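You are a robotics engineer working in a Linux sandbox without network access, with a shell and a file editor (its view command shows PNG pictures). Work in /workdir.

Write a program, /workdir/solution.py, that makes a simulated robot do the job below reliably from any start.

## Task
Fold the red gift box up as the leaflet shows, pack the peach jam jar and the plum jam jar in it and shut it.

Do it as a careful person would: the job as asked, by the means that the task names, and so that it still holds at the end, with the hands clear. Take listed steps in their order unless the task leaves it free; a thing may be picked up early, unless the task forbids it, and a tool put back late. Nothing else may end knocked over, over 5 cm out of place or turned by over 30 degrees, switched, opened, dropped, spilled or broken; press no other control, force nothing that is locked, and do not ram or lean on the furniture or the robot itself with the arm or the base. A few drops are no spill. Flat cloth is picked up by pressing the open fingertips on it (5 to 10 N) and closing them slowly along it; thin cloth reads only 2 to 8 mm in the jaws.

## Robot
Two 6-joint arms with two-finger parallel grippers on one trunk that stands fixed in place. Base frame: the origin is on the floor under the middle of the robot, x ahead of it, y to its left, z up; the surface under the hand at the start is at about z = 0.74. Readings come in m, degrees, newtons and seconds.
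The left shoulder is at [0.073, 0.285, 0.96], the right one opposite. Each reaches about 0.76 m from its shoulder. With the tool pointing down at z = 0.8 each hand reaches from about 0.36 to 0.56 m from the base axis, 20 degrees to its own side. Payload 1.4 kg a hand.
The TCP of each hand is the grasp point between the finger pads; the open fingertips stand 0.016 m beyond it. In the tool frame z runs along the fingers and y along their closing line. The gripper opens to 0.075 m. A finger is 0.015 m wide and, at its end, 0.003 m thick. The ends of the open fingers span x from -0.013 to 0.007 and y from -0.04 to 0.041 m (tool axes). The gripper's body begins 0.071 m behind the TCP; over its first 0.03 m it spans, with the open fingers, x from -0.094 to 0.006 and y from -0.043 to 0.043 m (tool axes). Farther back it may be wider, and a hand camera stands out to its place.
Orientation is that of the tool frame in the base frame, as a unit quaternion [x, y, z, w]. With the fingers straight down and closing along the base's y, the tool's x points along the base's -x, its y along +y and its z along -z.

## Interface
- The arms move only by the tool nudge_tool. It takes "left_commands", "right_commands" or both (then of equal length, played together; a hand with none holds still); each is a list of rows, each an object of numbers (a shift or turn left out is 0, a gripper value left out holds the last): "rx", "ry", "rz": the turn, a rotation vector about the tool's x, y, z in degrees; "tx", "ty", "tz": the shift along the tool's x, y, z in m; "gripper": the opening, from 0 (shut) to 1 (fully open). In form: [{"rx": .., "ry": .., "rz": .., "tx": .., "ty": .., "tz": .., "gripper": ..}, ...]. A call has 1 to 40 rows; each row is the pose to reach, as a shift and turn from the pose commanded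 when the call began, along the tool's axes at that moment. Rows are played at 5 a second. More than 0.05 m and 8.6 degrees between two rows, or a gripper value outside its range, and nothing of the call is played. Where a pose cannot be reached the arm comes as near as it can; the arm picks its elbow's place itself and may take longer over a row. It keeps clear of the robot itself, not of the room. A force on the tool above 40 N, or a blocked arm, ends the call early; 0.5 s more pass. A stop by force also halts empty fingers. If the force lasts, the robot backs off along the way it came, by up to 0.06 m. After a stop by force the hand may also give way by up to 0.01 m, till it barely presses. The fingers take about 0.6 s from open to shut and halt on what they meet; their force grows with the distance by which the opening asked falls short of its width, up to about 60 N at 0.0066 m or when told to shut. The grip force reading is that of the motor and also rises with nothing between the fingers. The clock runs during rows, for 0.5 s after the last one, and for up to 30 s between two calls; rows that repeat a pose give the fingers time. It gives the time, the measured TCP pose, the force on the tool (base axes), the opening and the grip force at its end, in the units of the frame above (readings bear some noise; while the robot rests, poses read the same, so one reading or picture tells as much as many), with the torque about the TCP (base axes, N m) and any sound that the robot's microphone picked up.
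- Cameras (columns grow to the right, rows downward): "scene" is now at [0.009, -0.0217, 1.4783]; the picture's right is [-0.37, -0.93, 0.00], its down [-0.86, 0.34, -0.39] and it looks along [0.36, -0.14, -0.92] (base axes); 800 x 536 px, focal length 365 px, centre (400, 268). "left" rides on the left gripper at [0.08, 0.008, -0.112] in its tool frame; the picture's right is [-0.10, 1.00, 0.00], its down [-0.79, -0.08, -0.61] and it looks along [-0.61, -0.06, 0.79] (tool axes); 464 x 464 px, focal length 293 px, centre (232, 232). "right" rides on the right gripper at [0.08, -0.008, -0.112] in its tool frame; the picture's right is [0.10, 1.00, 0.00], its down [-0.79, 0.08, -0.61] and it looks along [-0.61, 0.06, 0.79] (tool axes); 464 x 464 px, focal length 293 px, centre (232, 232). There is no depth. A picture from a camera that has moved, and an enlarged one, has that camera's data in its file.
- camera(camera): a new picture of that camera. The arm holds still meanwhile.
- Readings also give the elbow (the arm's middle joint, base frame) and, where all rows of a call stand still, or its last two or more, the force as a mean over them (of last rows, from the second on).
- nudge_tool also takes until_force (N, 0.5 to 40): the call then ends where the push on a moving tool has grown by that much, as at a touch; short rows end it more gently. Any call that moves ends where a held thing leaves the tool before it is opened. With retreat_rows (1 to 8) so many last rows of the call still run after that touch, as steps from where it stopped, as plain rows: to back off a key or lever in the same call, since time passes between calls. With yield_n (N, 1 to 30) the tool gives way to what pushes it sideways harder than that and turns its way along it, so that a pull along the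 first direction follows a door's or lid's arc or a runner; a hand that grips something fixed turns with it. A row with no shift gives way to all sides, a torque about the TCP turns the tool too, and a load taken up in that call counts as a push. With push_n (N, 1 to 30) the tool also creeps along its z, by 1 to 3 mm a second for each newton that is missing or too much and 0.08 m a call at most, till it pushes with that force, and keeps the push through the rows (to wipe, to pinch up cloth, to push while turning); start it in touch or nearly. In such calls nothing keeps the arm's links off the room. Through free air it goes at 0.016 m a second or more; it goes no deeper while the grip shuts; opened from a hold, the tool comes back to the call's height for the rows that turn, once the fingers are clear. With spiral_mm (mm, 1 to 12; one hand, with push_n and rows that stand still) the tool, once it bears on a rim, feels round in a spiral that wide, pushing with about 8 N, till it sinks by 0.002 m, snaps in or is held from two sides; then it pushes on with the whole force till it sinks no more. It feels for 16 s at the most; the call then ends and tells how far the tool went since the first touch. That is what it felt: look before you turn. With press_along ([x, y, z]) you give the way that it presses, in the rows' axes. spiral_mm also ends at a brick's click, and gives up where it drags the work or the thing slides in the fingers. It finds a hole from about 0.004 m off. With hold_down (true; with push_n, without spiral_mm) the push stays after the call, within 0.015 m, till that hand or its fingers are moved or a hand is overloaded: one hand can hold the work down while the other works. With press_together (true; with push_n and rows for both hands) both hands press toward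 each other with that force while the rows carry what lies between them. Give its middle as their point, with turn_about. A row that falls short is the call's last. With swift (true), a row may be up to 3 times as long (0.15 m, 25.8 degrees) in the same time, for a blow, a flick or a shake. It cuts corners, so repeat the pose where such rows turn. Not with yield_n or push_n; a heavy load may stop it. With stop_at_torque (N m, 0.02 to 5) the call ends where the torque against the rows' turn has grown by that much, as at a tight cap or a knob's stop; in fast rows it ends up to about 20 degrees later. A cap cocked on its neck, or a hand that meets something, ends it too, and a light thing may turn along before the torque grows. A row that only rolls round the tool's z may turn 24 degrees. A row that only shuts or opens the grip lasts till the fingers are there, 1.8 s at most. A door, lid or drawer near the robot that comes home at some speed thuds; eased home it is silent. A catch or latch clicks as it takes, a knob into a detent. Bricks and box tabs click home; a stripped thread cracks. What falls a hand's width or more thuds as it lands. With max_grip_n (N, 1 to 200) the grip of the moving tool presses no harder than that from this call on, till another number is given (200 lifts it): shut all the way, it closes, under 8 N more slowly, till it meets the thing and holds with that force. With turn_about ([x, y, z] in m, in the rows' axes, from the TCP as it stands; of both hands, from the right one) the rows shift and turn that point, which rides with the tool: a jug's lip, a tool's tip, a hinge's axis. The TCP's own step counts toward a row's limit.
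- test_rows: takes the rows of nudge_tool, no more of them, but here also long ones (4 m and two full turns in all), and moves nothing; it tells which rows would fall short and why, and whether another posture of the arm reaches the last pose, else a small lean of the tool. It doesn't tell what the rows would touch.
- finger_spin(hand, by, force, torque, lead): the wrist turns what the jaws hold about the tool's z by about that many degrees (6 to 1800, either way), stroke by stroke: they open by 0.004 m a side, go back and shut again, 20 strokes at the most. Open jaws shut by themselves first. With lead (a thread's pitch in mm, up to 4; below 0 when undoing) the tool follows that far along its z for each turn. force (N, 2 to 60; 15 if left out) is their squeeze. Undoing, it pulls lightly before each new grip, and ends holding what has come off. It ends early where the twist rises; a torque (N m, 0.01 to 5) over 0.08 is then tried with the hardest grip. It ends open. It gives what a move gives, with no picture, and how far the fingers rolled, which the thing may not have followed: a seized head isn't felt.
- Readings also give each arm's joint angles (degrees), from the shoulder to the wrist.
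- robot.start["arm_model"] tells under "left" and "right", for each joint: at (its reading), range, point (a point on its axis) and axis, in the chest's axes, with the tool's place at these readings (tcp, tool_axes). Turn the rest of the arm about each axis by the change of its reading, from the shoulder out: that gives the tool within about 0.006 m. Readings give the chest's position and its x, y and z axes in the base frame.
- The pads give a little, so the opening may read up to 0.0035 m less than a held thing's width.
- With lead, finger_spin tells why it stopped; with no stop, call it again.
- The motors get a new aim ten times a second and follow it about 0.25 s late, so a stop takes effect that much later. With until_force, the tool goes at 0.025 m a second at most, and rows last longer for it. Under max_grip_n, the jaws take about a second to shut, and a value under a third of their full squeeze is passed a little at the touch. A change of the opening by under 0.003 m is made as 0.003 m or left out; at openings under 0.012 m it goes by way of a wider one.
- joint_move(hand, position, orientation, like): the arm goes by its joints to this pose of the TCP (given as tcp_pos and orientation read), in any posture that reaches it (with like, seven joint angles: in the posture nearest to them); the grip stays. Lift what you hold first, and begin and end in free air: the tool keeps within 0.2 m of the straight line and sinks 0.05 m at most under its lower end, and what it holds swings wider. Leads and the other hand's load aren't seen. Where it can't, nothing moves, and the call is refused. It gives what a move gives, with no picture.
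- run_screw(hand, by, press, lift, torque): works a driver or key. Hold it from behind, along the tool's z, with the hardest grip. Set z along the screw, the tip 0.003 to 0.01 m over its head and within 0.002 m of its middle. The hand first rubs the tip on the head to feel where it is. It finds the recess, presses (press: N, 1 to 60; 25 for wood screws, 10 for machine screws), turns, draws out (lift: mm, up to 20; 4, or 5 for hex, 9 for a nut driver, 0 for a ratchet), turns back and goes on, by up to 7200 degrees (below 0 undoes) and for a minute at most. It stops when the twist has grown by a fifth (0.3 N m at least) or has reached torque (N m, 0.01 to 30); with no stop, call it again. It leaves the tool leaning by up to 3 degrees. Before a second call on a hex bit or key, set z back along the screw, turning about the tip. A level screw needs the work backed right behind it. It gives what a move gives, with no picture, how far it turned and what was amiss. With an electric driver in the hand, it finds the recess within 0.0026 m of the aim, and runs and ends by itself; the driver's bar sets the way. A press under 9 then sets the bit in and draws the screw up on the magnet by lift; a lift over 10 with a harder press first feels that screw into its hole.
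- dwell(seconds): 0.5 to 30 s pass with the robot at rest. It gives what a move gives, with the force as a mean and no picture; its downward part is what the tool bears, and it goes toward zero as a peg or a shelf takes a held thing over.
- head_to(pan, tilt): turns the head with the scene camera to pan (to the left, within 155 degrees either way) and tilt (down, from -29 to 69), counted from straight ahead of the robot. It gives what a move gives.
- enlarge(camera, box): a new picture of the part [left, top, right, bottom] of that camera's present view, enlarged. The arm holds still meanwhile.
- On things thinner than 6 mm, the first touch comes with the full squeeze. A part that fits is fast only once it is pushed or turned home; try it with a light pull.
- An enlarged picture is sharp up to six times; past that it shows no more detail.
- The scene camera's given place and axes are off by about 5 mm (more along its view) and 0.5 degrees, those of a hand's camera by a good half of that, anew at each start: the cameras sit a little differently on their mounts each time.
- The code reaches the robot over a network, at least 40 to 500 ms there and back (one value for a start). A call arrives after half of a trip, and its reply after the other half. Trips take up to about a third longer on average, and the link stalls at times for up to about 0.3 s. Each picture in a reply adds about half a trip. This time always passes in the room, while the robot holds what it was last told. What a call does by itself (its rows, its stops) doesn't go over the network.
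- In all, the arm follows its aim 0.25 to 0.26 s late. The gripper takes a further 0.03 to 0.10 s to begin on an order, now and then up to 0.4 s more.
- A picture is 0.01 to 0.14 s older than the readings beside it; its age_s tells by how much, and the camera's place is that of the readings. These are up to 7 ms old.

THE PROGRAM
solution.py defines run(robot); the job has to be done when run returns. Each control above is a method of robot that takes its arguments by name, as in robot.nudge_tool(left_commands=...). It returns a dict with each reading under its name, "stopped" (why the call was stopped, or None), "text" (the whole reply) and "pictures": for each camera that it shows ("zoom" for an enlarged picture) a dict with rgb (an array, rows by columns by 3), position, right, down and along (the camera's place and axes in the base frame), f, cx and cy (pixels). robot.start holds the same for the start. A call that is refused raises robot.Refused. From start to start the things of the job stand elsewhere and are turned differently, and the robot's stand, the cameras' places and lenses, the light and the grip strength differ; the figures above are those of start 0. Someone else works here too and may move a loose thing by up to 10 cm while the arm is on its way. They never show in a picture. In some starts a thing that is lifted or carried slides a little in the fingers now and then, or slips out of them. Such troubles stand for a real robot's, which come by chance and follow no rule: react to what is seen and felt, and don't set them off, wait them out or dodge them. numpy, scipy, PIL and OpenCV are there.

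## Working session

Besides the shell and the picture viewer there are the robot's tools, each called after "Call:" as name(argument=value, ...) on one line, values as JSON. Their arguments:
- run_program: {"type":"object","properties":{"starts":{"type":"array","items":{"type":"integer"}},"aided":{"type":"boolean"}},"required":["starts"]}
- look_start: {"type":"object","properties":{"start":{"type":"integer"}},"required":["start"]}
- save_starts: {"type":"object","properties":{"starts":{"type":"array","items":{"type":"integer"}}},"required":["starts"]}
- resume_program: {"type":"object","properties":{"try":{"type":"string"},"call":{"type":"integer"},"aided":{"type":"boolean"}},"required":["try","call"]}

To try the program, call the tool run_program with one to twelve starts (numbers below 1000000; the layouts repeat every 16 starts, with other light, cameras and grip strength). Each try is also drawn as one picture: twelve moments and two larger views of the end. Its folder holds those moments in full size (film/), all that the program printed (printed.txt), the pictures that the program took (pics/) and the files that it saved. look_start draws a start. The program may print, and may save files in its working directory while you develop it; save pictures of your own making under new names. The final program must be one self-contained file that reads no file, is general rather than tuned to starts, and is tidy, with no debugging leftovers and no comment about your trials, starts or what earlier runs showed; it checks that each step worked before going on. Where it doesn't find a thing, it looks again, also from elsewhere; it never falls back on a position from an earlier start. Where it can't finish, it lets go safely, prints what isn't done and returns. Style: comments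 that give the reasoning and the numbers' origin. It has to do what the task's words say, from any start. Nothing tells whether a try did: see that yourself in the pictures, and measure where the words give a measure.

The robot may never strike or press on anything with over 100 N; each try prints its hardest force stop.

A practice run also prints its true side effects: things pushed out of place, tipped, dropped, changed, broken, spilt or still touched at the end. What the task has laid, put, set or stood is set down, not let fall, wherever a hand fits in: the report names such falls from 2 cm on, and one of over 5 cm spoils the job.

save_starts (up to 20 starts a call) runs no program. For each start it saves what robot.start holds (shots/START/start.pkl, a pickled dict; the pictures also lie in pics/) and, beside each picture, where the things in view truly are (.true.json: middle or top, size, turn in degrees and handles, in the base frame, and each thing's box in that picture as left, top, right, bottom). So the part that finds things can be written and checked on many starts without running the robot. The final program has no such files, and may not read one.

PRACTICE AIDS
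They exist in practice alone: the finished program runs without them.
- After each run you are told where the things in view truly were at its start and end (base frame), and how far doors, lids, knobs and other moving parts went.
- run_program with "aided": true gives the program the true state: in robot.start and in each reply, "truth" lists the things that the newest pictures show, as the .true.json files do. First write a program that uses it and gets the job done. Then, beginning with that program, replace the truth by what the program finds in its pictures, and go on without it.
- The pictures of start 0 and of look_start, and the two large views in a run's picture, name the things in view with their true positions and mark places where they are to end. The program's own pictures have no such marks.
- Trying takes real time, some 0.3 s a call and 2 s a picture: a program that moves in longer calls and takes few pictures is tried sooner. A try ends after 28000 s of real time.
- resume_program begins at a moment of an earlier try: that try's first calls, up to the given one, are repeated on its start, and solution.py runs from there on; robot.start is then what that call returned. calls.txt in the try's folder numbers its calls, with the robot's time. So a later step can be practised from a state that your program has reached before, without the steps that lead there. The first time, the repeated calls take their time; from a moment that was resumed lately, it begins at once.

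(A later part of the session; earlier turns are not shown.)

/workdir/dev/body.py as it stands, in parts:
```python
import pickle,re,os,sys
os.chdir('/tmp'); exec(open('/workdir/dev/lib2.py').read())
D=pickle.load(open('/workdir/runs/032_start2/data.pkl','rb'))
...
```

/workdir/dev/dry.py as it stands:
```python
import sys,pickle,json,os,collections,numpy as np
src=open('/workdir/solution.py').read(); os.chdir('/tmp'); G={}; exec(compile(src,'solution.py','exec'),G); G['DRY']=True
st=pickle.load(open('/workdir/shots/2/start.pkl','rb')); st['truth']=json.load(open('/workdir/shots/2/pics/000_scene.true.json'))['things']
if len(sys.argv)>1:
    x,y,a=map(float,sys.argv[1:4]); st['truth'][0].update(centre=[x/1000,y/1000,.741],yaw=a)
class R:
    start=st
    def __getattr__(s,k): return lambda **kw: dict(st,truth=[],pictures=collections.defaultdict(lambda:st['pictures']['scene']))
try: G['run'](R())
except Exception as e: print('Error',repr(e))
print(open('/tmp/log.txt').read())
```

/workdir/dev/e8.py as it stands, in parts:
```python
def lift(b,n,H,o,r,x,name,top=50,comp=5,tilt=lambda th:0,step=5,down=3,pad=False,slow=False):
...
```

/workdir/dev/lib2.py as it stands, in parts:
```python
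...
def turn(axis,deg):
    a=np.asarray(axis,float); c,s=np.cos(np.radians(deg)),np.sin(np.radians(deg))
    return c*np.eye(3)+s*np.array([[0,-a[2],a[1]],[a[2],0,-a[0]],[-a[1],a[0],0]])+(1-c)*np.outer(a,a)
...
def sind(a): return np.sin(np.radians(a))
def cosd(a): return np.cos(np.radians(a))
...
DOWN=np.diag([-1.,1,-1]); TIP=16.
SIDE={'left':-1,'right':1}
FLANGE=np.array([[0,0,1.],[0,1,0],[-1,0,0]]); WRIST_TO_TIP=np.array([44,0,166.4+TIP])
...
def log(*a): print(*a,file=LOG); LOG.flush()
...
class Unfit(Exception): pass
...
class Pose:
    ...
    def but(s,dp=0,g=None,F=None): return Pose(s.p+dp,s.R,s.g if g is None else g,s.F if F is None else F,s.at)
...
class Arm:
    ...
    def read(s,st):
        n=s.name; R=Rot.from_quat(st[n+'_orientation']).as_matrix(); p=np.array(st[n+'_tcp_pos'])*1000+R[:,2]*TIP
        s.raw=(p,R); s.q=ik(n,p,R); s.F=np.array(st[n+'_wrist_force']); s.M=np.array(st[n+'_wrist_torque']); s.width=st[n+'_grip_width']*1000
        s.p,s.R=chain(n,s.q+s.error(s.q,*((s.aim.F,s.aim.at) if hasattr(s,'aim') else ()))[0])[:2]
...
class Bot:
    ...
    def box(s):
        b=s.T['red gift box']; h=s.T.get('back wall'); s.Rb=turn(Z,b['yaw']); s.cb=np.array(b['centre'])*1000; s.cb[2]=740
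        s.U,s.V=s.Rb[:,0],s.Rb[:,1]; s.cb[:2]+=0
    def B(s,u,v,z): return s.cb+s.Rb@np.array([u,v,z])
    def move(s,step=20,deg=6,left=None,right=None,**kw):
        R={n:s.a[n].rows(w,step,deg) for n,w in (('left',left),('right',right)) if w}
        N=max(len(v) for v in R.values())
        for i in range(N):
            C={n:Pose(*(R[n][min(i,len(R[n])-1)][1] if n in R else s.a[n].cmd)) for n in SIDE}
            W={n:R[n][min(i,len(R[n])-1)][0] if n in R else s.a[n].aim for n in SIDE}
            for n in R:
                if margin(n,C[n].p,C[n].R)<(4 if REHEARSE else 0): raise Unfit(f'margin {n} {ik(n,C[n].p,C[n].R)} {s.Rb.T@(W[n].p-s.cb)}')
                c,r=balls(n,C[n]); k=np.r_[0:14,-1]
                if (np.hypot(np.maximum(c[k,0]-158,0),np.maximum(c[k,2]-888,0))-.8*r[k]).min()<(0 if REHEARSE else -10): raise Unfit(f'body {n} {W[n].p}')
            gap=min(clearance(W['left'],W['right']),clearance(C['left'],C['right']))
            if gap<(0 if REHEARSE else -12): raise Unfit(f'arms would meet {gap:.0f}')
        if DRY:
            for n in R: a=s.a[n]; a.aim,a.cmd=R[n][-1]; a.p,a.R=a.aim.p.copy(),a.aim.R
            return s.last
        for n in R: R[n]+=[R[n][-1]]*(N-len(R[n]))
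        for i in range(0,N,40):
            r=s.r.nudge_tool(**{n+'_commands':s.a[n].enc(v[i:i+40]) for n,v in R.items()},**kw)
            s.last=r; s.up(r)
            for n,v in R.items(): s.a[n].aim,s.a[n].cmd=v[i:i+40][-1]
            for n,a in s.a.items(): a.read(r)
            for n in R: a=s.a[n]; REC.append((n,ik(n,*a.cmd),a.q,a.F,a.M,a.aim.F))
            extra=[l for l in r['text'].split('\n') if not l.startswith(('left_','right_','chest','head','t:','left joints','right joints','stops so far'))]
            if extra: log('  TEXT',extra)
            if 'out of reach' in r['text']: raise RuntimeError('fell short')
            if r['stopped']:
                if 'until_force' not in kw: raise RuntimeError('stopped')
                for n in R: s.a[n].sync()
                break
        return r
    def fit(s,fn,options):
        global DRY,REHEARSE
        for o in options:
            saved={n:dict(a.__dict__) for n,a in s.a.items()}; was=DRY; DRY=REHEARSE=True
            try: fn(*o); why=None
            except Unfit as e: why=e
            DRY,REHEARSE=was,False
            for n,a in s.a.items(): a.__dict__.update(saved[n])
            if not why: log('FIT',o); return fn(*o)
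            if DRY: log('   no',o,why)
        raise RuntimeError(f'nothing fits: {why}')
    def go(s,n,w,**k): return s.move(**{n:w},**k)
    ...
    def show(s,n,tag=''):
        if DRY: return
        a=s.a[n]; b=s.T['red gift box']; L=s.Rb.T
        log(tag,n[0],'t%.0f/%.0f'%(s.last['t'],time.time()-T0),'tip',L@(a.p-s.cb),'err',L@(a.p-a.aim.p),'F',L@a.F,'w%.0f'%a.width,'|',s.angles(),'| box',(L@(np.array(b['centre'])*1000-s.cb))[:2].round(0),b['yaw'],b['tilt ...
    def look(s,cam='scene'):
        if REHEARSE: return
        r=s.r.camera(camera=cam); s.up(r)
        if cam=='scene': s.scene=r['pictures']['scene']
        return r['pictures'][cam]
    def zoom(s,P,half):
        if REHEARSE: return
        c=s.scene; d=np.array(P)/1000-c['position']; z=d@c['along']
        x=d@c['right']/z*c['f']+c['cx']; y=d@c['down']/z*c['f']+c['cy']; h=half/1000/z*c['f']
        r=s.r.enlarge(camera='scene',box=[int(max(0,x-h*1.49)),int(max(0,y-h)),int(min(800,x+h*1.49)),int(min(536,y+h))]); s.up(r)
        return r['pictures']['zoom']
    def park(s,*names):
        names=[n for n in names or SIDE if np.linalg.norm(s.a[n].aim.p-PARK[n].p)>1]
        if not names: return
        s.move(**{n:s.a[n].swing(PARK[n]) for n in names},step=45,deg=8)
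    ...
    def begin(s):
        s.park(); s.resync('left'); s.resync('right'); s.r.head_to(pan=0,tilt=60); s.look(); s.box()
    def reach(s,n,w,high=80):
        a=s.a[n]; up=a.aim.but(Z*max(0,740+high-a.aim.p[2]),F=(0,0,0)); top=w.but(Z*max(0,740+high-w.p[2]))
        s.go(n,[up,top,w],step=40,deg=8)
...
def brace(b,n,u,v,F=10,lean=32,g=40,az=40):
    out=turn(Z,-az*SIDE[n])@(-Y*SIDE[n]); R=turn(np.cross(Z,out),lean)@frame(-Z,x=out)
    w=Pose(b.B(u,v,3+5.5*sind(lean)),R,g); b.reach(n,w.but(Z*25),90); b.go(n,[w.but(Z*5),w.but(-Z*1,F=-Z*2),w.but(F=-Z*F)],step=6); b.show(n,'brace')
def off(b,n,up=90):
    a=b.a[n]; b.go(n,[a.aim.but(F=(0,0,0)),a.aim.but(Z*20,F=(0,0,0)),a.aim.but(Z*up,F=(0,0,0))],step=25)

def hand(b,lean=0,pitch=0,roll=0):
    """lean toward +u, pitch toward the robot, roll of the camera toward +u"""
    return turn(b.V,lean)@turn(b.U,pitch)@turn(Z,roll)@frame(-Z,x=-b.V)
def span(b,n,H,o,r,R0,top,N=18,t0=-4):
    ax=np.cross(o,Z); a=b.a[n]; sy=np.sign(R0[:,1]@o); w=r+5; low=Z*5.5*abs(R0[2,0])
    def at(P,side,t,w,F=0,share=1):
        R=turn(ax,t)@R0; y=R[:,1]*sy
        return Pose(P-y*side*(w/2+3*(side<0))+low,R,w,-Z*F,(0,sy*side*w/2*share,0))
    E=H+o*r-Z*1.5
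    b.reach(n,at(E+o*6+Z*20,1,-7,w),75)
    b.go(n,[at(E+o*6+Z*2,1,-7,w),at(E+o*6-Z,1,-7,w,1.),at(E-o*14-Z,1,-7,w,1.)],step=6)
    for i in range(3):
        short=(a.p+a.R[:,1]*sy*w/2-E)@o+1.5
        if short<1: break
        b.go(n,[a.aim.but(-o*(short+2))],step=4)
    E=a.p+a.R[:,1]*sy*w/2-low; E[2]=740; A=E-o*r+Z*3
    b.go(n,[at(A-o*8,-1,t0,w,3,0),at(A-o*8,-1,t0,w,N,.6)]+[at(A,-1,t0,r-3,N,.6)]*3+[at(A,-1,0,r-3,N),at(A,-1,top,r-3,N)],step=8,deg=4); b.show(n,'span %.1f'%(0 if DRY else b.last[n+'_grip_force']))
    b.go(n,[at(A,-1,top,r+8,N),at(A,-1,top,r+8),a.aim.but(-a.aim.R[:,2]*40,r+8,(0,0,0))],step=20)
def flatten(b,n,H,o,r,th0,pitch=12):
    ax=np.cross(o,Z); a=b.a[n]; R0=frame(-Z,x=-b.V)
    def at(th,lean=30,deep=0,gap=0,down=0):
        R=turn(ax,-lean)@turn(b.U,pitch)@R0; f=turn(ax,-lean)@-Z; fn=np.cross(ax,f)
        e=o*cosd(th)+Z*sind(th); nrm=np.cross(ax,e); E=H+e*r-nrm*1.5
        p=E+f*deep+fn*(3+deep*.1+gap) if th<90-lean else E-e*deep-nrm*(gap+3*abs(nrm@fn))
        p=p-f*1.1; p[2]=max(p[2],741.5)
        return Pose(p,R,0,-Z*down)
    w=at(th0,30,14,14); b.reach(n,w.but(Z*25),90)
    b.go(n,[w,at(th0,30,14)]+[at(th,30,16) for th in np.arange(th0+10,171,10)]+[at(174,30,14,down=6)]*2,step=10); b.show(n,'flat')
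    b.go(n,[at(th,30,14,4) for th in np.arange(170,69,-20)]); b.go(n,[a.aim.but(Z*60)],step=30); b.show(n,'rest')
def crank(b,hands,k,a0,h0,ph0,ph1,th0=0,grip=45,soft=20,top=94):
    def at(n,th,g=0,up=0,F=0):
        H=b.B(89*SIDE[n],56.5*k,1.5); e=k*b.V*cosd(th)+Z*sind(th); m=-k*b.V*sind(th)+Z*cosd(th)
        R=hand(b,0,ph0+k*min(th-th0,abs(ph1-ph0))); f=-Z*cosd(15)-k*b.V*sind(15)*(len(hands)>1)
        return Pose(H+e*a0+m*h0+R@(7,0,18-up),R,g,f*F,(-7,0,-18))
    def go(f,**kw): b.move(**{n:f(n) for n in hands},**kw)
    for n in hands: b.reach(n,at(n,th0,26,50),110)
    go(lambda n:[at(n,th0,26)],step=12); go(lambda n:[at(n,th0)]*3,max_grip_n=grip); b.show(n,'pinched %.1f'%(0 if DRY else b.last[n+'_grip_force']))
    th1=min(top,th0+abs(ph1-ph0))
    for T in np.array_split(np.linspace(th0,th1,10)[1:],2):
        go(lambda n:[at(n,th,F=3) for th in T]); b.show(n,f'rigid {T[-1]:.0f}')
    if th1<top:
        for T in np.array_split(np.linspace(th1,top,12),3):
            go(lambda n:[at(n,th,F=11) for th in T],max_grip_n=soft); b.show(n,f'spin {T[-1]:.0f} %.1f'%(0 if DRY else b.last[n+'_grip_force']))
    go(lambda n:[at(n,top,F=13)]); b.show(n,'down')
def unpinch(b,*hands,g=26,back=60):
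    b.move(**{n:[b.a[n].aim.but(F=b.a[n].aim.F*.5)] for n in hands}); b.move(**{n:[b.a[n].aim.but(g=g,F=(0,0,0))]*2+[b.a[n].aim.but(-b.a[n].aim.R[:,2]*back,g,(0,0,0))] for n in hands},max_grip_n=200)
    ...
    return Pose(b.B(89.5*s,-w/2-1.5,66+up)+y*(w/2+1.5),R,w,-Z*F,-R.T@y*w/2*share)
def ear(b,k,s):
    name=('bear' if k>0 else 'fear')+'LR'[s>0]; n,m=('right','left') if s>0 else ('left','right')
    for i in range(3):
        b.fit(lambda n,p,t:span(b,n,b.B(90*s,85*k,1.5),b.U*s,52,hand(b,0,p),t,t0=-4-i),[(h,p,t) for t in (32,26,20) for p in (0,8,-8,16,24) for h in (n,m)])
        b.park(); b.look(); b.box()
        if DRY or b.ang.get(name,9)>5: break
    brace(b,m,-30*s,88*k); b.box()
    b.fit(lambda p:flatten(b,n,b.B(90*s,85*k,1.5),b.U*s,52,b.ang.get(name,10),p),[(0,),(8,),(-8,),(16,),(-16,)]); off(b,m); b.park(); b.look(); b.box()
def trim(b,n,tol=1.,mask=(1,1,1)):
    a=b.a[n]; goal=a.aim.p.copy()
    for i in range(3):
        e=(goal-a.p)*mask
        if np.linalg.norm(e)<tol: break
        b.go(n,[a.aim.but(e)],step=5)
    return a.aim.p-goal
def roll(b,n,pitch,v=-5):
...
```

View /workdir/runs/029_start2/film.png

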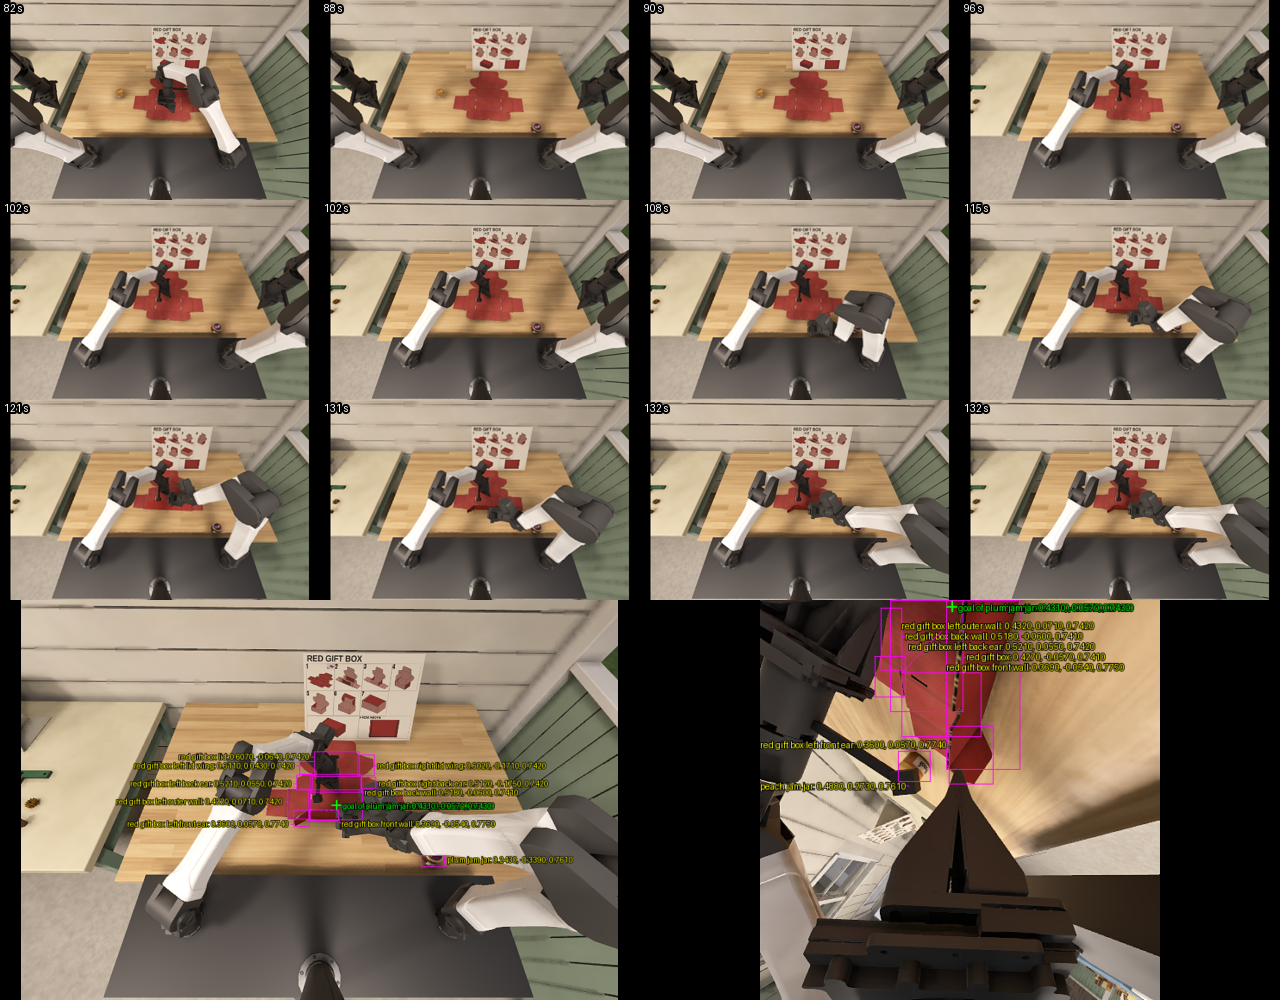

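```bash
cd /workdir
python3 - <<'E'
import re
s=open('dev/lib2.py').read()
i=s.index('def span('); j=s.index('def flatten(')
s=s[:i]+'''def lift(b,n,E,o,high,R0,C=9,lean=6,name=None):
    """E: edge point on the table, o: outward"""
    m=OTHER[n]; a=b.a[n]; h=b.a[m].aim; R=turn(np.cross(o,Z),-lean)@R0; low=5.5*abs(R[2,0])+3*abs(R[2,1])
    def at(gap,z,c=0,down=0): return Pose(E+o*(3+gap)+Z*(low+z),R,0,-o*c-Z*down)
    def both(W,**k): b.move(**{n:W,m:[h.but(F=h.F-o*(w.F@o)*.4) for w in W]},step=50,deg=8.5,**k)
    b.reach(n,at(7,20),75); b.go(n,[at(7,4),at(7,-1,0,1.5),at(7,-1,0,1.5)],step=5)
    z0=np.clip(a.p[2]-at(0,0).p[2],-3,5); b.show(n,'table')
    both([at(0,z0,c,2) for c in np.linspace(1,C,8)]+[at(0,z0,C,1)]+[at(0,z0+z,C) for z in np.arange(0,high+1,2.5)]); b.show(n,'lifted')
    both([at(0,z0+high,c) for c in np.linspace(C,0,4)]+[at(12,z0+high)])
'''+s[j:]
s=s.replace("SIDE={'left':-1,'right':1}","SIDE={'left':-1,'right':1}; OTHER={'left':'right','right':'left'}")
i=s.index('def crank('); j=s.index('def unpinch(')
s=s[:i]+'''def crank(b,n,k,a0,h0,ph0,ph1,th0=0,grip=45,soft=20,top=93,spin=200,deep=10):
    def at(th,g=0,up=0,F=0,M=0):
        H=b.B(89*SIDE[n],56.5*k,1.5); e=k*b.V*cosd(th)+Z*sind(th); m=-k*b.V*sind(th)+Z*cosd(th)
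        R=hand(b,0,ph0+k*min(th-th0,abs(ph1-ph0)))
        return Pose(H+e*a0+m*h0+R@(4,0,deep-up),R,g,-Z*F+(m*a0-e*h0)*M/(a0*a0+h0*h0),(-4,0,-deep))
    b.reach(n,at(th0,26,45),110)
    b.go(n,[at(th0,26)],step=12); b.go(n,[at(th0)]*3,max_grip_n=grip); b.show(n,'pinched %.1f'%(0 if DRY else b.last[n+'_grip_force']))
    th1=min(top,th0+abs(ph1-ph0))
    for T in np.array_split(np.linspace(th0,th1,10)[1:],2):
        b.go(n,[at(th,F=5) for th in T]); b.show(n,f'rigid {T[-1]:.0f}')
    if th1<top:
        for T in np.array_split(np.linspace(th1,top,12),3):
            b.go(n,[at(th,F=4,M=spin+60+3.4*th) for th in T],max_grip_n=soft); b.show(n,f'spin {T[-1]:.0f} %.1f'%(0 if DRY else b.last[n+'_grip_force']))
    b.go(n,[at(top,F=5,M=200)]*2,max_grip_n=grip); b.show(n,'held')
'''+s[j:]
i=s.index('def ear('); j=s.index('def trim(')
s=s[:i]+'''def ear(b,k,s,C=9):
    name=('bear' if k>0 else 'fear')+'LR'[s>0]; n,m=('right','left') if s>0 else ('left','right')
    brace(b,m,-30*s,85*k,16); b.box()
    for i in range(3):
        b.fit(lambda p:lift(b,n,b.B(142*s,85*k,0),b.U*s,25,hand(b,0,p),C+i),[(p,) for p in (8,0,16,-8,24)]); b.box(); b.show(n,'after')
        if DRY or b.ang.get(name,9)>7: break
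    b.fit(lambda p:flatten(b,n,b.B(90*s,85*k,1.5),b.U*s,52,b.ang.get(name,10),p),[(8,),(0,),(-8,),(16,),(-16,)]); off(b,m); b.park(); b.look(); b.box()
def flap(b,s,C=7):
    n,m=('right','left') if s>0 else ('left','right')
    brace(b,m,50*s,0,16); b.box()
    for i in range(3):
        b.fit(lambda p:lift(b,n,b.B(233.6*s,0,0),b.U*s,65,hand(b,0,p),C+i),[(p,) for p in (0,8,16,-8,24)]); b.box(); b.show(n,'after')
        if DRY or b.ang['outer'+'LR'[s>0]]+b.ang['inner'+'LR'[s>0]]>4: break
    off(b,m); off(b,n); b.park(); b.look(); b.box()
'''+s[j:]
open('dev/lib2.py','w').write(s)
E
cat > dev/e17.py <<'E'

def run(robot):
    b=Bot(robot); b.begin()
    for k in (1,-1):
        for s in (1,-1): ear(b,k,s)
    for s in (1,-1): flap(b,s)
    brace(b,'left',-40,10,12); b.box()
    b.fit(lambda p,q:crank(b,'right',-1,30,42,p,q),[(p,q) for q in (-25,-18,-10) for p in (30,24,16,8)]); b.zoom(b.B(0,-30,30),140)
E
cat dev/lib2.py dev/e17.py > solution.py; python3 dev/dry.py | cut -c1-150; python3 dev/dry.py 393 63 -83 | cut -c1-150
```

```text
cal 2 /tmp
FIT (8,)
FIT (8,)
FIT (8,)
FIT (8,)
FIT (8,)
FIT (8,)
FIT (8,)
FIT (8,)
FIT (0,)
FIT (0,)
   no (30, -25) body right [ 294.6 -140.3  811.8]
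   no (24, -25) body right [ 297.7 -140.5  813.8]
FIT (16, -25)

Error RuntimeError('nothing fits: body left [305.   82.4 745.9]')
cal 2 /tmp
FIT (8,)
FIT (8,)
FIT (8,)
FIT (8,)
   no (8,) body left [305.   82.4 745.9]
   no (0,) body left [305.   82.4 745.9]
   no (16,) body left [305.   82.4 745.9]
   no (-8,) body left [305.   82.4 745.9]
   no (24,) body left [305.   82.4 745.9]
```

```bash
cd /workdir; sed -i 's/b.fit(lambda p:lift(b,n,b.B(142\*s,85\*k,0),b.U\*s,25,hand(b,0,p),C+i),\[(p,) for p in (8,0,16,-8,24)\])/b.fit(lambda p,r:lift(b,n,b.B(142*s,80*k,0),b.U*s,25,hand(b,0,p,r*s),C+i),[(p,r) for r in (0,15,30) for p in (0,8,-8,16,-16,24)])/' dev/lib2.py; cat dev/lib2.py dev/e17.py > solution.py; python3 dev/dry.py | cut -c1-150 | grep -v " no"; python3 dev/dry.py 393 63 -83 | cut -c1-150| grep -v " no"
```

```text
cal 2 /tmp
FIT (0, 0)
FIT (8,)
FIT (0, 0)
FIT (8,)
FIT (0, 0)
FIT (8,)
FIT (0, 0)
FIT (8,)
FIT (0,)
FIT (0,)
FIT (16, -25)

Error RuntimeError('nothing fits: body left [305.   82.4 745.9]')
cal 2 /tmp
FIT (0, 0)
FIT (8,)
FIT (0, 0)
FIT (8,)
```

```bash
cd /workdir; sed -i "s/raise Unfit(f'body {n} {W\[n\].p}')/raise Unfit(f'body {n} {W[n].p} {c[k][(np.hypot(np.maximum(c[k,0]-158,0),np.maximum(c[k,2]-888,0))-.8*r[k]).argmin()]} {C[n].p}')/" dev/lib2.py; cat dev/lib2.py dev/e17.py > solution.py; python3 dev/dry.py 393 63 -83 | cut -c1-150| head -14
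```

```text
Error RuntimeError('nothing fits: body left [305.   82.4 745.9] [171.7 234.  812.6] [244.  132.  709.4]')
cal 2 /tmp
FIT (0, 0)
FIT (8,)
FIT (0, 0)
FIT (8,)
   no (0, 0) body left [305.   82.4 745.9] [171.7 234.  812.6] [244.  132.  709.4]
   no (8, 0) body left [305.   82.4 745.9] [171.7 234.  812.6] [244.  132.  709.4]
   no (-8, 0) body left [305.   82.4 745.9] [171.7 234.  812.6] [244.  132.  709.4]
   no (16, 0) body left [305.   82.4 745.9] [171.7 234.  812.6] [244.  132.  709.4]
   no (-16, 0) body left [305.   82.4 745.9] [171.7 234.  812.6] [244.  132.  709.4]
   no (24, 0) body left [305.   82.4 745.9] [171.7 234.  812.6] [244.  132.  709.4]
   no (0, 15) body left [305.   82.4 745.9] [171.7 234.  812.6] [244.  132.  709.4]
   no (8, 15) body left [305.   82.4 745.9] [171.7 234.  812.6] [244.  132.  709.4]
```

```bash
cd /workdir; python3 - <<'E'
s=open('dev/lib2.py').read()
s=s.replace("""saved={n:dict(a.__dict__) for n,a in s.a.items()}; was=DRY; DRY=REHEARSE=True
            try: fn(*o); why=None
            except Unfit as e: why=e
            DRY,REHEARSE=was,False""","""saved={n:dict(a.__dict__) for n,a in s.a.items()}; was=DRY,REHEARSE; DRY=REHEARSE=True
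            try: fn(*o); why=None
            except Unfit as e: why=e
            if was[1] and not why: return
            DRY,REHEARSE=was""")
s=s.replace("if DRY: log('   no',o,why)\n        raise RuntimeError(f'nothing fits: {why}')","if DRY and not REHEARSE: log('   no',o,why)\n        raise Unfit(f'nothing fits: {why}')")
i=s.index('def ear('); j=s.index('def trim(')
s=s[:i]+'''BRACES=[(32,40),(32,10),(20,10),(20,-10),(10,0)]
def ear(b,k,s,C=9):
    name=('bear' if k>0 else 'fear')+'LR'[s>0]; n,m=('right','left') if s>0 else ('left','right')
    def work(lean,az):
        brace(b,m,-30*s,85*k,16,lean,40,az); b.box()
        for i in range(3):
            b.fit(lambda p,r:lift(b,n,b.B(142*s,80*k,0),b.U*s,25,hand(b,0,p,r*s),C+i),[(p,r) for r in (0,20) for p in (0,8,-8,16,-16,24)]); b.box(); b.show(n,'after')
            if DRY or b.ang.get(name,9)>7: break
        b.fit(lambda p:flatten(b,n,b.B(90*s,85*k,1.5),b.U*s,52,b.ang.get(name,10),p),[(8,),(0,),(-8,),(16,),(-16,)]); off(b,m)
    b.fit(work,BRACES); b.park(); b.look(); b.box()
def flap(b,s,C=7):
    n,m=('right','left') if s>0 else ('left','right')
    def work(lean,az):
        brace(b,m,50*s,0,16,lean,40,az); b.box()
        for i in range(3):
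            b.fit(lambda p:lift(b,n,b.B(233.6*s,0,0),b.U*s,65,hand(b,0,p),C+i),[(p,) for p in (0,8,16,-8,24)]); b.box(); b.show(n,'after')
            if DRY or b.ang['outer'+'LR'[s>0]]+b.ang['inner'+'LR'[s>0]]>4: break
        off(b,m); off(b,n)
    b.fit(work,BRACES); b.park(); b.look(); b.box()
'''+s[j:]
s=s.replace("if DRY: log('   no'","if DRY: log('   no'").replace("        if REHEARSE: return\n        r=s.r.camera","        if REHEARSE: return\n        r=s.r.camera")
open('dev/lib2.py','w').write(s)
E
cat dev/lib2.py dev/e17.py > solution.py; time python3 dev/dry.py 393 63 -83 | cut -c1-150
```

```text
cal 2 /tmp
FIT (32, 40)
FIT (0, 0)
FIT (8,)
FIT (32, 40)
FIT (0, 0)
FIT (8,)
   no (32, 40) body left [305.   82.4 745.9] [170.4 235.8 813.4] [242.4 134.9 708.7]
FIT (32, 10)
FIT (0, 0)
FIT (8,)
FIT (32, 40)
FIT (0, 0)
   no (8,) body left [290.2 203.  766.5] [175.9 254.7 870. ] [290.3 201.1 768.2]
FIT (0,)
FIT (32, 40)
FIT (0,)
FIT (32, 40)
FIT (0,)
   no (30, -25) body right [297.2 -38.4 811.8] [154.1 -54.9 883.2] [299.3 -30.7 814.8]
   no (24, -25) body right [300.2 -38.1 813.8] [165.4 -53.8 899.8] [302.6 -30.5 816.5]
   no (16, -25) out of reach right [364.9 -30.1 779.2]
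   no (8, -25) out of reach right [361.4 -30.5 781. ]
   no (30, -18) body right [297.2 -38.4 811.8] [154.1 -54.9 883.2] [299.3 -30.7 814.8]
   no (24, -18) body right [300.2 -38.1 813.8] [165.4 -53.8 899.8] [302.6 -30.5 816.5]
FIT (16, -18)

real	0m5.120s
user	0m5.232s
sys	0m0.039s
```

Call:
run_program(starts=[2,13], aided=true)

```text
start 2: the program ran to its end; ended at 306 s after 105 calls; force stops 0; side effects: jam box is still touched; jam box right front ear is still touched; picture: runs/037_start2/film.png
truly, at the start (base frame, m): red gift box middle [0.408, -0.059, 0.741], turned -94.0 degrees; peach jam jar middle [0.488, 0.273, 0.761], turned -65.0 degrees; red gift box inside top [0.412, -0.059, 0.743], turned -94.0 degrees; plum jam jar middle [0.243, -0.339, 0.761], turned -74.0 degrees; red gift box right front ear middle [0.312, -0.168, 0.741], turned to -0.0 degrees (shut 90.0, open 0.0); red gift box right wall top middle [0.397, -0.223, 0.741], turned to 0.0 degrees (shut 90.0, open 0.0); red gift box right inner wall middle [0.395, -0.26, 0.741], turned to 0.0 degrees (shut 90.0, open 0.0); red gift box right outer wall middle [0.4, -0.186, 0.741], turned to -0.0 degrees (shut 90.0, open 0.0); red gift box right back ear middle [0.489, -0.179, 0.741], turned to 0.0 degrees (shut 90.0, open 0.0); red gift box front wall middle [0.318, -0.053, 0.741], turned to 0.0 degrees (shut 90.0, open 0.0); red gift box back wall middle [0.498, -0.064, 0.741], turned to -0.0 degrees (shut 90.0, open 0.0); red gift box right lid wing middle [0.58, -0.177, 0.741], turned to 0.0 degrees (shut 90.0, open 0.0); red gift box left front ear middle [0.326, 0.062, 0.741], turned to -0.0 degrees (shut 90.0, open 0.0); red gift box lid middle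 [0.587, -0.07, 0.741], turned to -0.0 degrees (shut 90.0, open 0.0); red gift box left outer wall middle [0.416, 0.069, 0.741], turned to -0.0 degrees (shut 90.0, open 0.0); red gift box left back ear middle [0.504, 0.051, 0.741], turned to 0.0 degrees (shut 90.0, open 0.0)
truly, at the end (base frame, m): red gift box middle [0.42, -0.055, 0.741], turned -89.0 degrees; peach jam jar middle [0.488, 0.273, 0.761], turned -65.0 degrees; red gift box inside top [0.424, -0.055, 0.743], turned -89.0 degrees; plum jam jar middle [0.243, -0.339, 0.761], turned -74.0 degrees; red gift box right front ear middle [0.382, -0.147, 0.779], turned to 86.6 degrees (shut 90.0, open 0.0); red gift box right outer wall middle [0.423, -0.182, 0.742], turned to 0.0 degrees (shut 90.0, open 0.0); red gift box left front ear middle [0.378, 0.033, 0.779], turned to 91.7 degrees (shut 90.0, open 0.0); red gift box left outer wall middle [0.417, 0.072, 0.742], turned to 0.1 degrees (shut 90.0, open 0.0); red gift box front wall middle [0.355, -0.056, 0.774], turned to 76.9 degrees (shut 90.0, open 0.0); red gift box right wall top middle [0.423, -0.22, 0.742], turned to 6.5 degrees (shut 90.0, open 0.0); red gift box left back ear middle [0.507, 0.036, 0.767], turned to 92.9 degrees (shut 90.0, open 0.0); red gift box back wall middle [0.51, -0.053, 0.741], turned to -0.0 degrees (shut 90.0, open 0.0); red gift box right inner wall middle [0.424, -0.255, 0.753], turned to 11.9 degrees (shut 90.0, open 0.0); red gift box left wall top middle [0.416, 0.11, 0.742], turned to 15.1 degrees (shut 90.0, open 0.0); red gift box left inner wall middle [0.415, 0.145, 0.753], turned to 1.6 degrees (shut 90.0, open 0.0); red gift box lid middle [0.599, -0.051, 0.742], turned to 0.0 degrees (shut 90.0, open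 0.0)
truly, parts that move: red gift box right front ear turns from 90 (shut) to 0 (open) degrees: -0 at the start, -0 to 172 on the way, 86.6 at the end; red gift box right wall top turns from 90 (shut) to 0 (open) degrees: 0 at the start, -0.8 to 22.4 on the way, 6.5 at the end; red gift box right inner wall turns from 90 (shut) to 0 (open) degrees: 0 at the start, -0.6 to 31.9 on the way, 11.9 at the end; red gift box right outer wall turns from 90 (shut) to 0 (open) degrees: -0 at the start, -0 to 6.9 on the way, 0 at the end; red gift box right back ear turns from 90 (shut) to 0 (open) degrees: 0 at the start, 0 to 172 on the way, 91.3 at the end; red gift box front wall turns from 90 (shut) to 0 (open) degrees: 0 at the start, 0 to 77 on the way, 76.9 at the end; red gift box back wall turns from 90 (shut) to 0 (open) degrees: -0 at the start, -0 to -0 on the way, -0 at the end; red gift box right lid wing turns from 90 (shut) to 0 (open) degrees: 0 at the start, 0 to 0 on the way, 0 at the end

start 13: the program ran to its end; ended at 316 s after 105 calls; force stops 0; side effects: jam box is still touched; jam box right front ear is still touched; picture: runs/037_start13/film.png
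truly, at the start (base frame, m): red gift box middle [0.393, 0.063, 0.741], turned -83.0 degrees; peach jam jar middle [0.379, 0.373, 0.761], turned 123.0 degrees; red gift box inside top [0.397, 0.063, 0.743], turned -83.0 degrees; plum jam jar middle [0.475, -0.242, 0.761], turned 105.0 degrees; red gift box left outer wall middle [0.378, 0.19, 0.741], turned to -0.0 degrees (shut 90.0, open 0.0); red gift box left wall top middle [0.374, 0.227, 0.741], turned to 0.0 degrees (shut 90.0, open 0.0); red gift box left front ear middle [0.291, 0.167, 0.741], turned to -0.0 degrees (shut 90.0, open 0.0); red gift box left inner wall middle [0.37, 0.263, 0.741], turned to 0.0 degrees (shut 90.0, open 0.0); red gift box left back ear middle [0.468, 0.188, 0.741], turned to 0.0 degrees (shut 90.0, open 0.0); red gift box front wall middle [0.303, 0.053, 0.741], turned to 0.0 degrees (shut 90.0, open 0.0); red gift box back wall middle [0.483, 0.073, 0.741], turned to -0.0 degrees (shut 90.0, open 0.0); red gift box left lid wing middle [0.559, 0.19, 0.741], turned to 0.0 degrees (shut 90.0, open 0.0); red gift box right front ear middle [0.318, -0.062, 0.741], turned to -0.0 degrees (shut 90.0, open 0.0); red gift box lid middle [0.571, 0.084, 0.741], turned to -0.0 degrees (shut 90.0, open 0.0); red gift box right outer wall middle [0.408, -0.064, 0.741], turned to -0.0 degrees (shut 90.0, open 0.0); red gift box right back ear middle [0.495, -0.041, 0.741], turned to 0.0 degrees (shut 90.0, open 0.0)
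truly, at the end (base frame, m): red gift box middle [0.409, 0.069, 0.741], turned -77.0 degrees; peach jam jar middle [0.379, 0.373, 0.761], turned 123.0 degrees; red gift box inside top [0.413, 0.07, 0.743], turned -77.0 degrees; red gift box right front ear middle [0.396, -0.029, 0.776], turned to 83.4 degrees (shut 90.0, open 0.0); red gift box right outer wall middle [0.438, -0.055, 0.742], turned to 0.0 degrees (shut 90.0, open 0.0); red gift box left front ear middle [0.355, 0.148, 0.776], turned to 91.5 degrees (shut 90.0, open 0.0); red gift box front wall middle [0.351, 0.055, 0.775], turned to 84.3 degrees (shut 90.0, open 0.0); red gift box right wall top middle [0.447, -0.091, 0.743], turned to 17.8 degrees (shut 90.0, open 0.0); red gift box left outer wall middle [0.38, 0.193, 0.742], turned to 0.3 degrees (shut 90.0, open 0.0); red gift box left back ear middle [0.475, 0.176, 0.767], turned to 92.1 degrees (shut 90.0, open 0.0); red gift box back wall middle [0.497, 0.09, 0.742], turned to 0.0 degrees (shut 90.0, open 0.0); red gift box right inner wall middle [0.455, -0.125, 0.754], turned to -0.1 degrees (shut 90.0, open 0.0); red gift box right back ear middle [0.516, 0.003, 0.767], turned to 92.8 degrees (shut 90.0, open 0.0); red gift box left wall top middle [0.371, 0.23, 0.742], turned to -0.3 degrees (shut 90.0, open 0.0); red gift box left inner wall middle [0.362, 0.265, 0.742], turned to -0.3 degrees (shut 90.0, open 0.0); red gift box lid middle [0.583, 0.11, 0.742], turned to -0.0 degrees (shut 90.0, open 0.0)
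truly, parts that move: red gift box left outer wall turns from 90 (shut) to 0 (open) degrees: -0 at the start, -0 to 0.8 on the way, 0.3 at the end; red gift box left wall top turns from 90 (shut) to 0 (open) degrees: 0 at the start, -0.8 to 0 on the way, -0.3 at the end; red gift box left front ear turns from 90 (shut) to 0 (open) degrees: -0 at the start, -0 to 172 on the way, 91.5 at the end; red gift box left inner wall turns from 90 (shut) to 0 (open) degrees: 0 at the start, -0.8 to 0 on the way, -0.3 at the end; red gift box left back ear turns from 90 (shut) to 0 (open) degrees: 0 at the start, 0 to 172 on the way, 92.1 at the end; red gift box front wall turns from 90 (shut) to 0 (open) degrees: 0 at the start, 0 to 84.3 on the way, 84.3 at the end; red gift box back wall turns from 90 (shut) to 0 (open) degrees: -0 at the start, -0 to -0 on the way, 0 at the end; red gift box left lid wing turns from 90 (shut) to 0 (open) degrees: 0 at the start, 0 to 0 on the way, 0 at the end
```

```bash
cd /workdir; for s in 2 13; do grep -v "^FIT\|^rest\|^brace\|^table" runs/037_start$s/log.txt | sed 's/bear[LR]=9[0-9] //g; s/fear[LR]=9[0-9] //g' | cut -c1-170; done
```

```text
cal 2 /workdir/runs/037_start2
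resync left [0.2 0.2 0.8] 4.0
resync right [ 0.4 -0.1  0.4] 4.8
lifted r t27/54 tip [135.7  78.   28. ] err [-9.3 -2.   4.5] F [7.4 1.2 2.9] w0 | bearR=35 | box [-1. -0.] -94.0 0
after r t29/58 tip [157.5  79.2  22.8] err [-0.5 -0.8 -0.8] F [-0.7  2.4  0.2] w0 | bearR=12 | box [0. 0.] -94.0 0
flat r t37/81 tip [60.1 85.4  6.8] err [ 7.   0.4 -2.3] F [ 0.4 -0.4  5.5] w0 | bearR=172 | box [0. 0.] -94.0 0
lifted l t67/142 tip [-132.2   79.1   32.6] err [12.8 -0.9  8.4] F [-7.  -0.2  2.7] w0 | bearL=40 | box [0. 0.] -94.0 0
after l t69/146 tip [-156.2   77.4   20.3] err [ 0.8 -2.6 -4. ] F [ 1.1  3.4 -0.3] w0 | bearL=16 | box [0. 0.] -94.0 0
flat l t77/169 tip [-57.4  86.1   8.4] err [-4.4  1.1 -0.8] F [0.1 2.5 5.7] w0 | bearL=172 | box [0. 0.] -94.0 0
lifted r t105/233 tip [139.4 -81.8  27. ] err [-5.6 -1.8  1.9] F [7.3 0.4 2.3] w0 | fearR=31 | box [0. 0.] -94.0 0
after r t106/238 tip [156.4 -82.   23.6] err [-0.6 -2.  -1.5] F [-0.5  1.5 -0.8] w0 | fearR=10 | box [0. 0.] -94.0 0
flat r t114/261 tip [ 58.2 -84.5   8.6] err [ 5.2  0.5 -0.5] F [1.  0.2 6.9] w0 | fearR=172 | box [0. 0.] -94.0 0
lifted l t144/326 tip [-135.5  -81.4   28.6] err [ 9.5 -1.4  3.4] F [-6.6 -0.7  2.7] w0 | fearL=33 | box [0. 0.] -94.0 0
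after l t145/331 tip [-157.1  -81.    24.9] err [-0.1 -1.  -0.2] F [ 0.3  0.4 -0.1] w0 | fearL=11 | box [0. 0.] -94.0 0
flat l t153/353 tip [-58.8 -86.    8.9] err [-5.7 -1.  -0.2] F [-1.7  0.6  7.3] w0 | fearL=172 | box [0. 0.] -94.0 0
lifted r t187/431 tip [204.2  -2.6  64.8] err [-32.4  -2.6   0.5] F [ 0.3  2.  -1.5] w0 | outerR=1 topR=-1 | box [0. 0.] -94.0 0
after r t188/435 tip [246.5  -0.9  63.1] err [-2.1 -0.9 -1.2] F [ 0.2 -1.1  0.5] w0 | outerR=1 topR=-1 | box [0. 0.] -94.0 0
lifted r t200/468 tip [200.8  -2.2  65.4] err [-35.8  -2.2   1.3] F [0.5 1.1 0.5] w0 | | box [0. 0.] -94.0 0
after r t201/472 tip [247.7   0.3  63.3] err [-0.9  0.3 -0.8] F [-0.5  0.3 -0.3] w0 | | box [0. 0.] -94.0 0
lifted r t213/503 tip [204.9  -3.1  66.5] err [-31.7  -3.1   2. ] F [ 1.5 -0.6  0.1] w0 | innerR=32 outerR=7 topR=22 | box [0. 0.] -94.0 0
after r t214/508 tip [248.2  -1.   62.9] err [-0.4 -1.  -1.6] F [-0.4 -0.5 -1. ] w0 | innerR=12 topR=6 | box [0. 0.] -94.0 0
lifted l t246/573 tip [-200.7    0.    65.7] err [35.9  0.   1.6] F [ 0.5 -1.1  0.1] w0 | | box [0. 0.] -94.0 0
after l t248/577 tip [-246.6   -1.2   62.9] err [ 2.  -1.2 -1.2] F [0.1 0.5 0.2] w0 | | box [0. 0.] -94.0 0
lifted l t259/609 tip [-213.7   -1.1   66. ] err [22.9 -1.1  1.7] F [-4.7 -0.1  0.5] w0 | innerL=14 outerL=14 topL=17 | box [0. 0.] -94.0 0
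after l t261/613 tip [-247.5   -0.4   62.7] err [ 1.1 -0.4 -1.5] F [ 0.  -0.6  0.3] w0 | innerL=-2 topL=1 | box [0. 0.] -94.0 0
lifted l t272/639 tip [-202.2   -0.6   67.5] err [34.4 -0.6  3.4] F [-2.4  1.   0. ] w0 | innerL=14 outerL=6 topL=39 | box [1. 0.] -94.0 0
after l t274/642 tip [-248.8   -1.2   62.3] err [ 0.8 -1.2 -1.7] F [ 0.2  1.5 -0.7] w0 | innerL=2 topL=15 | box [0. 0.] -94.0 0
pinched 55.9 r t297/682 tip [ 91.8 -89.3  33. ] err [ 2.8 -1.7  0.2] F [ 1.7 -0.6  1.8] w2 | innerL=2 innerR=12 topL=15 topR=6 | box [0. 0.] -94.0 0
rigid 23 r t299/688 tip [ 92.2 -75.   41.5] err [ 3.2 -1.9 -0.9] F [ 0.  -2.   5.5] w2 | front=22 innerL=2 innerR=12 topL=15 topR=6 | box [0. 0.] -94.0 0
rigid 41 r t300/692 tip [ 92.5 -62.6  44.7] err [ 3.5 -3.2 -0.8] F [ 0.9 -3.8  3.1] w2 | front=41 innerL=2 innerR=12 topL=15 topR=6 | box [0. 0.] -94.0 0
spin 55 24.0 r t302/701 tip [ 97.5 -49.2  45.1] err [ 8.5 -2.2  2.4] F [ 1.9 -8.4  8.6] w3 | fearR=88 front=41 innerL=2 innerR=12 topL=15 topR=6 | box [-4. 10.] -89.0 0
spin 74 23.3 r t304/706 tip [ 98.  -43.2  44.8] err [  9.  -11.   10.3] F [ 1.9 -9.1 11.9] w3 | fearR=88 front=46 innerL=2 innerR=12 topL=15 topR=6 | box [-4. 10.] -89.0 
spin 93 20.1 r t305/711 tip [ 95.5 -19.1  28.8] err [6.5 1.7 6.9] F [ 1.1 -6.5 16.3] w2 | fearR=87 front=77 innerL=2 innerR=12 topL=15 topR=6 | box [-4. 10.] -89.0 0
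held r t306/717 tip [ 94.  -16.8  27.4] err [5.  4.  5.5] F [ 1.3  0.8 11. ] w2 | fearR=87 front=77 innerL=2 innerR=12 topL=15 topR=6 | box [-4. 11.] -89.0 0
cal 13 /workdir/runs/037_start13
resync left [ 0.4  0.2 -1.1] 4.5
resync right [ 0.2 -0.5 -0. ] 5.4
lifted r t27/55 tip [136.1  78.9  28.3] err [-8.9 -1.1  4.7] F [6.9 0.5 2.4] w0 | bearR=35 | box [0. 0.] -83.0 0
after r t29/59 tip [155.5  76.4  20.9] err [-1.5 -3.6 -2.8] F [ 0.6 -3.   0.4] w0 | bearR=13 | box [0. 0.] -83.0 0
flat r t37/81 tip [59.  85.   7.5] err [ 6.  -0.  -1.6] F [0.8 1.3 7.1] w0 | bearR=172 | box [0. 0.] -83.0 0
lifted l t68/148 tip [-131.8   79.6   30.4] err [13.2 -0.4  3.5] F [-6.4 -0.2  2.3] w0 | bearL=34 | box [0. 0.] -83.0 0
after l t70/153 tip [-156.7   80.3   25.5] err [ 0.3  0.3 -1.4] F [-0.  -1.  -0.1] w0 | bearL=12 | box [0. 0.] -83.0 0
flat l t78/174 tip [-57.8  84.3   9.6] err [-4.8 -0.7  0.4] F [-1.6 -0.3  7. ] w0 | bearL=172 | box [0. 0.] -83.0 0
lifted r t108/238 tip [136.4 -80.3  27.7] err [-8.6 -0.3  2.7] F [ 6.7 -0.6  1.3] w0 | fearR=32 | box [0. 0.] -83.0 0
after r t110/243 tip [156.2 -79.6  24.6] err [-0.8  0.4 -0.4] F [ 0.7  0.7 -0.3] w0 | fearR=11 | box [0. 0.] -83.0 0
flat r t118/267 tip [ 59.2 -84.1   8.7] err [ 6.2  0.9 -0.4] F [0.7 0.7 7.2] w0 | fearR=172 | box [0. 0.] -83.0 0
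lifted l t148/332 tip [-137.5  -82.9   27.7] err [ 7.5 -2.9  2. ] F [-6.1 -1.3  2.3] w0 | fearL=32 | box [0. 0.] -83.0 0
after l t149/337 tip [-156.4  -82.2   24.6] err [ 0.6 -2.2 -1. ] F [ 1.4  0.2 -1.7] w0 | fearL=11 | box [0. 0.] -83.0 0
flat l t157/358 tip [-59.1 -85.4   8.8] err [-6.1 -0.4 -0.3] F [-3.  -0.3  9.5] w0 | fearL=172 | box [0. 0.] -83.0 0
lifted r t191/431 tip [202.    0.2  65.3] err [-34.6   0.2   1. ] F [ 1.2 -0.  -0.9] w0 | outerR=1 | box [0. 0.] -83.0 0
after r t193/435 tip [248.7   0.5  63. ] err [ 0.1  0.5 -1.3] F [ 0.5  0.5 -1.1] w0 | outerR=1 | box [0. 0.] -83.0 0
lifted r t205/469 tip [209.7  -1.7  68. ] err [-26.9  -1.7   2.5] F [ 2.7 -0.9  0. ] w0 | innerR=15 outerR=10 topR=29 | box [0. 0.] -83.0 0
after r t206/474 tip [247.5  -0.8  63.6] err [-1.1 -0.8 -1.9] F [-0.3  0.9  0.7] w0 | innerR=-1 topR=8 | box [0. 0.] -83.0 0
lifted r t218/507 tip [199.5  -2.2  67. ] err [-37.1  -2.2   2.6] F [ 1.  -0.7 -0.7] w0 | innerR=11 outerR=12 topR=40 | box [0. 0.] -83.0 0
after r t220/512 tip [248.1  -1.3  61.7] err [-0.5 -1.3 -2.7] F [-0.7 -0.3 -0.1] w0 | topR=18 | box [0. 0.] -83.0 0
lifted l t252/581 tip [-206.8   -1.4   67.7] err [29.8 -1.4  2.1] F [ 0.4 -0.5 -0.4] w0 | outerL=1 | box [0. 0.] -83.0 0
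after l t254/586 tip [-247.3    0.7   66. ] err [1.3 0.7 0.5] F [-0.3 -0.1 -0.2] w0 | outerL=1 | box [0. 0.] -83.0 0
lifted l t266/617 tip [-202.9   -0.9   69.4] err [33.7 -0.9  3.7] F [-0.1 -0.3 -1.3] w0 | innerL=-1 outerL=1 topL=-1 | box [0. 0.] -83.0 0
after l t267/621 tip [-247.7    0.9   65.5] err [ 0.9  0.9 -0.3] F [ 0.3 -1.1 -0.8] w0 | innerL=-1 outerL=1 topL=-1 | box [0. 0.] -83.0 0
lifted l t279/650 tip [-198.2   -0.4   69.4] err [38.4 -0.4  3.7] F [ 0.5 -0.4 -0.4] w0 | outerL=1 | box [0. 0.] -83.0 0
after l t281/653 tip [-247.6    2.3   65.9] err [1.  2.3 0.2] F [-0.  -0.2  0.8] w0 | outerL=1 | box [0. 0.] -83.0 0
pinched 55.2 r t305/700 tip [ 88.3 -89.3  35. ] err [-0.7 -1.7  2.3] F [-1.2  0.7  0.4] w2 | topR=18 | box [0. 0.] -83.0 0
rigid 19 r t307/706 tip [ 89.3 -77.5  42.4] err [ 0.3 -1.7  1.3] F [ 0.5 -2.7  4.5] w2 | front=18 topR=18 | box [0. 0.] -83.0 0
rigid 34 r t308/712 tip [ 90.1 -67.3  45.9] err [ 1.1 -2.5  1.1] F [ 1.1 -3.7  4.3] w2 | front=34 topR=18 | box [0. 0.] -83.0 0
spin 50 23.3 r t310/720 tip [ 96.9 -48.3  45.8] err [7.9 2.2 2.6] F [ 2.6 -8.4  6.5] w3 | fearR=88 front=34 topR=18 | box [-4. 13.] -78.0 0
spin 72 21.6 r t312/728 tip [ 97.9 -42.5  46.2] err [ 8.9 -9.5 11.2] F [ 2.5 -8.9 12. ] w3 | fearR=87 front=37 topR=18 | box [-4. 15.] -77.0 0
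spin 93 20.8 r t315/736 tip [94.6 -4.4 21. ] err [ 5.6 15.5  0. ] F [ 2.6 -7.3 13.9] w2 | fearR=83 front=84 topR=18 | box [-4. 15.] -77.0 0
held r t316/741 tip [91.3 -3.2 20.2] err [ 2.3 16.7 -0.7] F [1.3 0.7 7.6] w2 | fearR=83 front=84 topR=18 | box [-4. 15.] -77.0 0
```

```bash
cd /workdir
cat dev/top.py; ls pics
```

```text
import pickle, numpy as np, cv2
tiles=[]
S=330
for s in range(16):
    c=pickle.load(open(f'shots/{s}/start.pkl','rb'))['pictures']['scene']
    y,x=np.meshgrid(np.arange(.75*S,-.75*S,-1)/S, np.arange(.95*S,0.05*S,-1)/S)
    P=np.stack([x,y,0*x+.74],-1)-c['position']
    z=P@c['along']; mx=(P@c['right'])/z*c['f']+c['cx']; my=(P@c['down'])/z*c['f']+c['cy']
    im=cv2.remap(np.ascontiguousarray(c['rgb'][...,::-1]),mx.astype('f4'),my.astype('f4'),cv2.INTER_LINEAR)
    for X in np.arange(.1,.95,.1):
        r=int((.95-X)*S); im[r,::4]=(255,255,0); cv2.putText(im,f'{X:.1f}',(0,r),0,.4,(0,255,255))
    for Y in np.arange(-.6,.61,.2): im[::4,int((.75-Y)*S)]=(255,255,0)
    cv2.putText(im,str(s),(30,20),0,.7,(0,0,255),2)
    tiles.append(im)
cv2.imwrite('pics/m.png',np.vstack([np.hstack(tiles[i*4:i*4+4]) for i in range(4)]))
m.png
m0.png
m1.png
m2.png
m3.png
rect.png
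```

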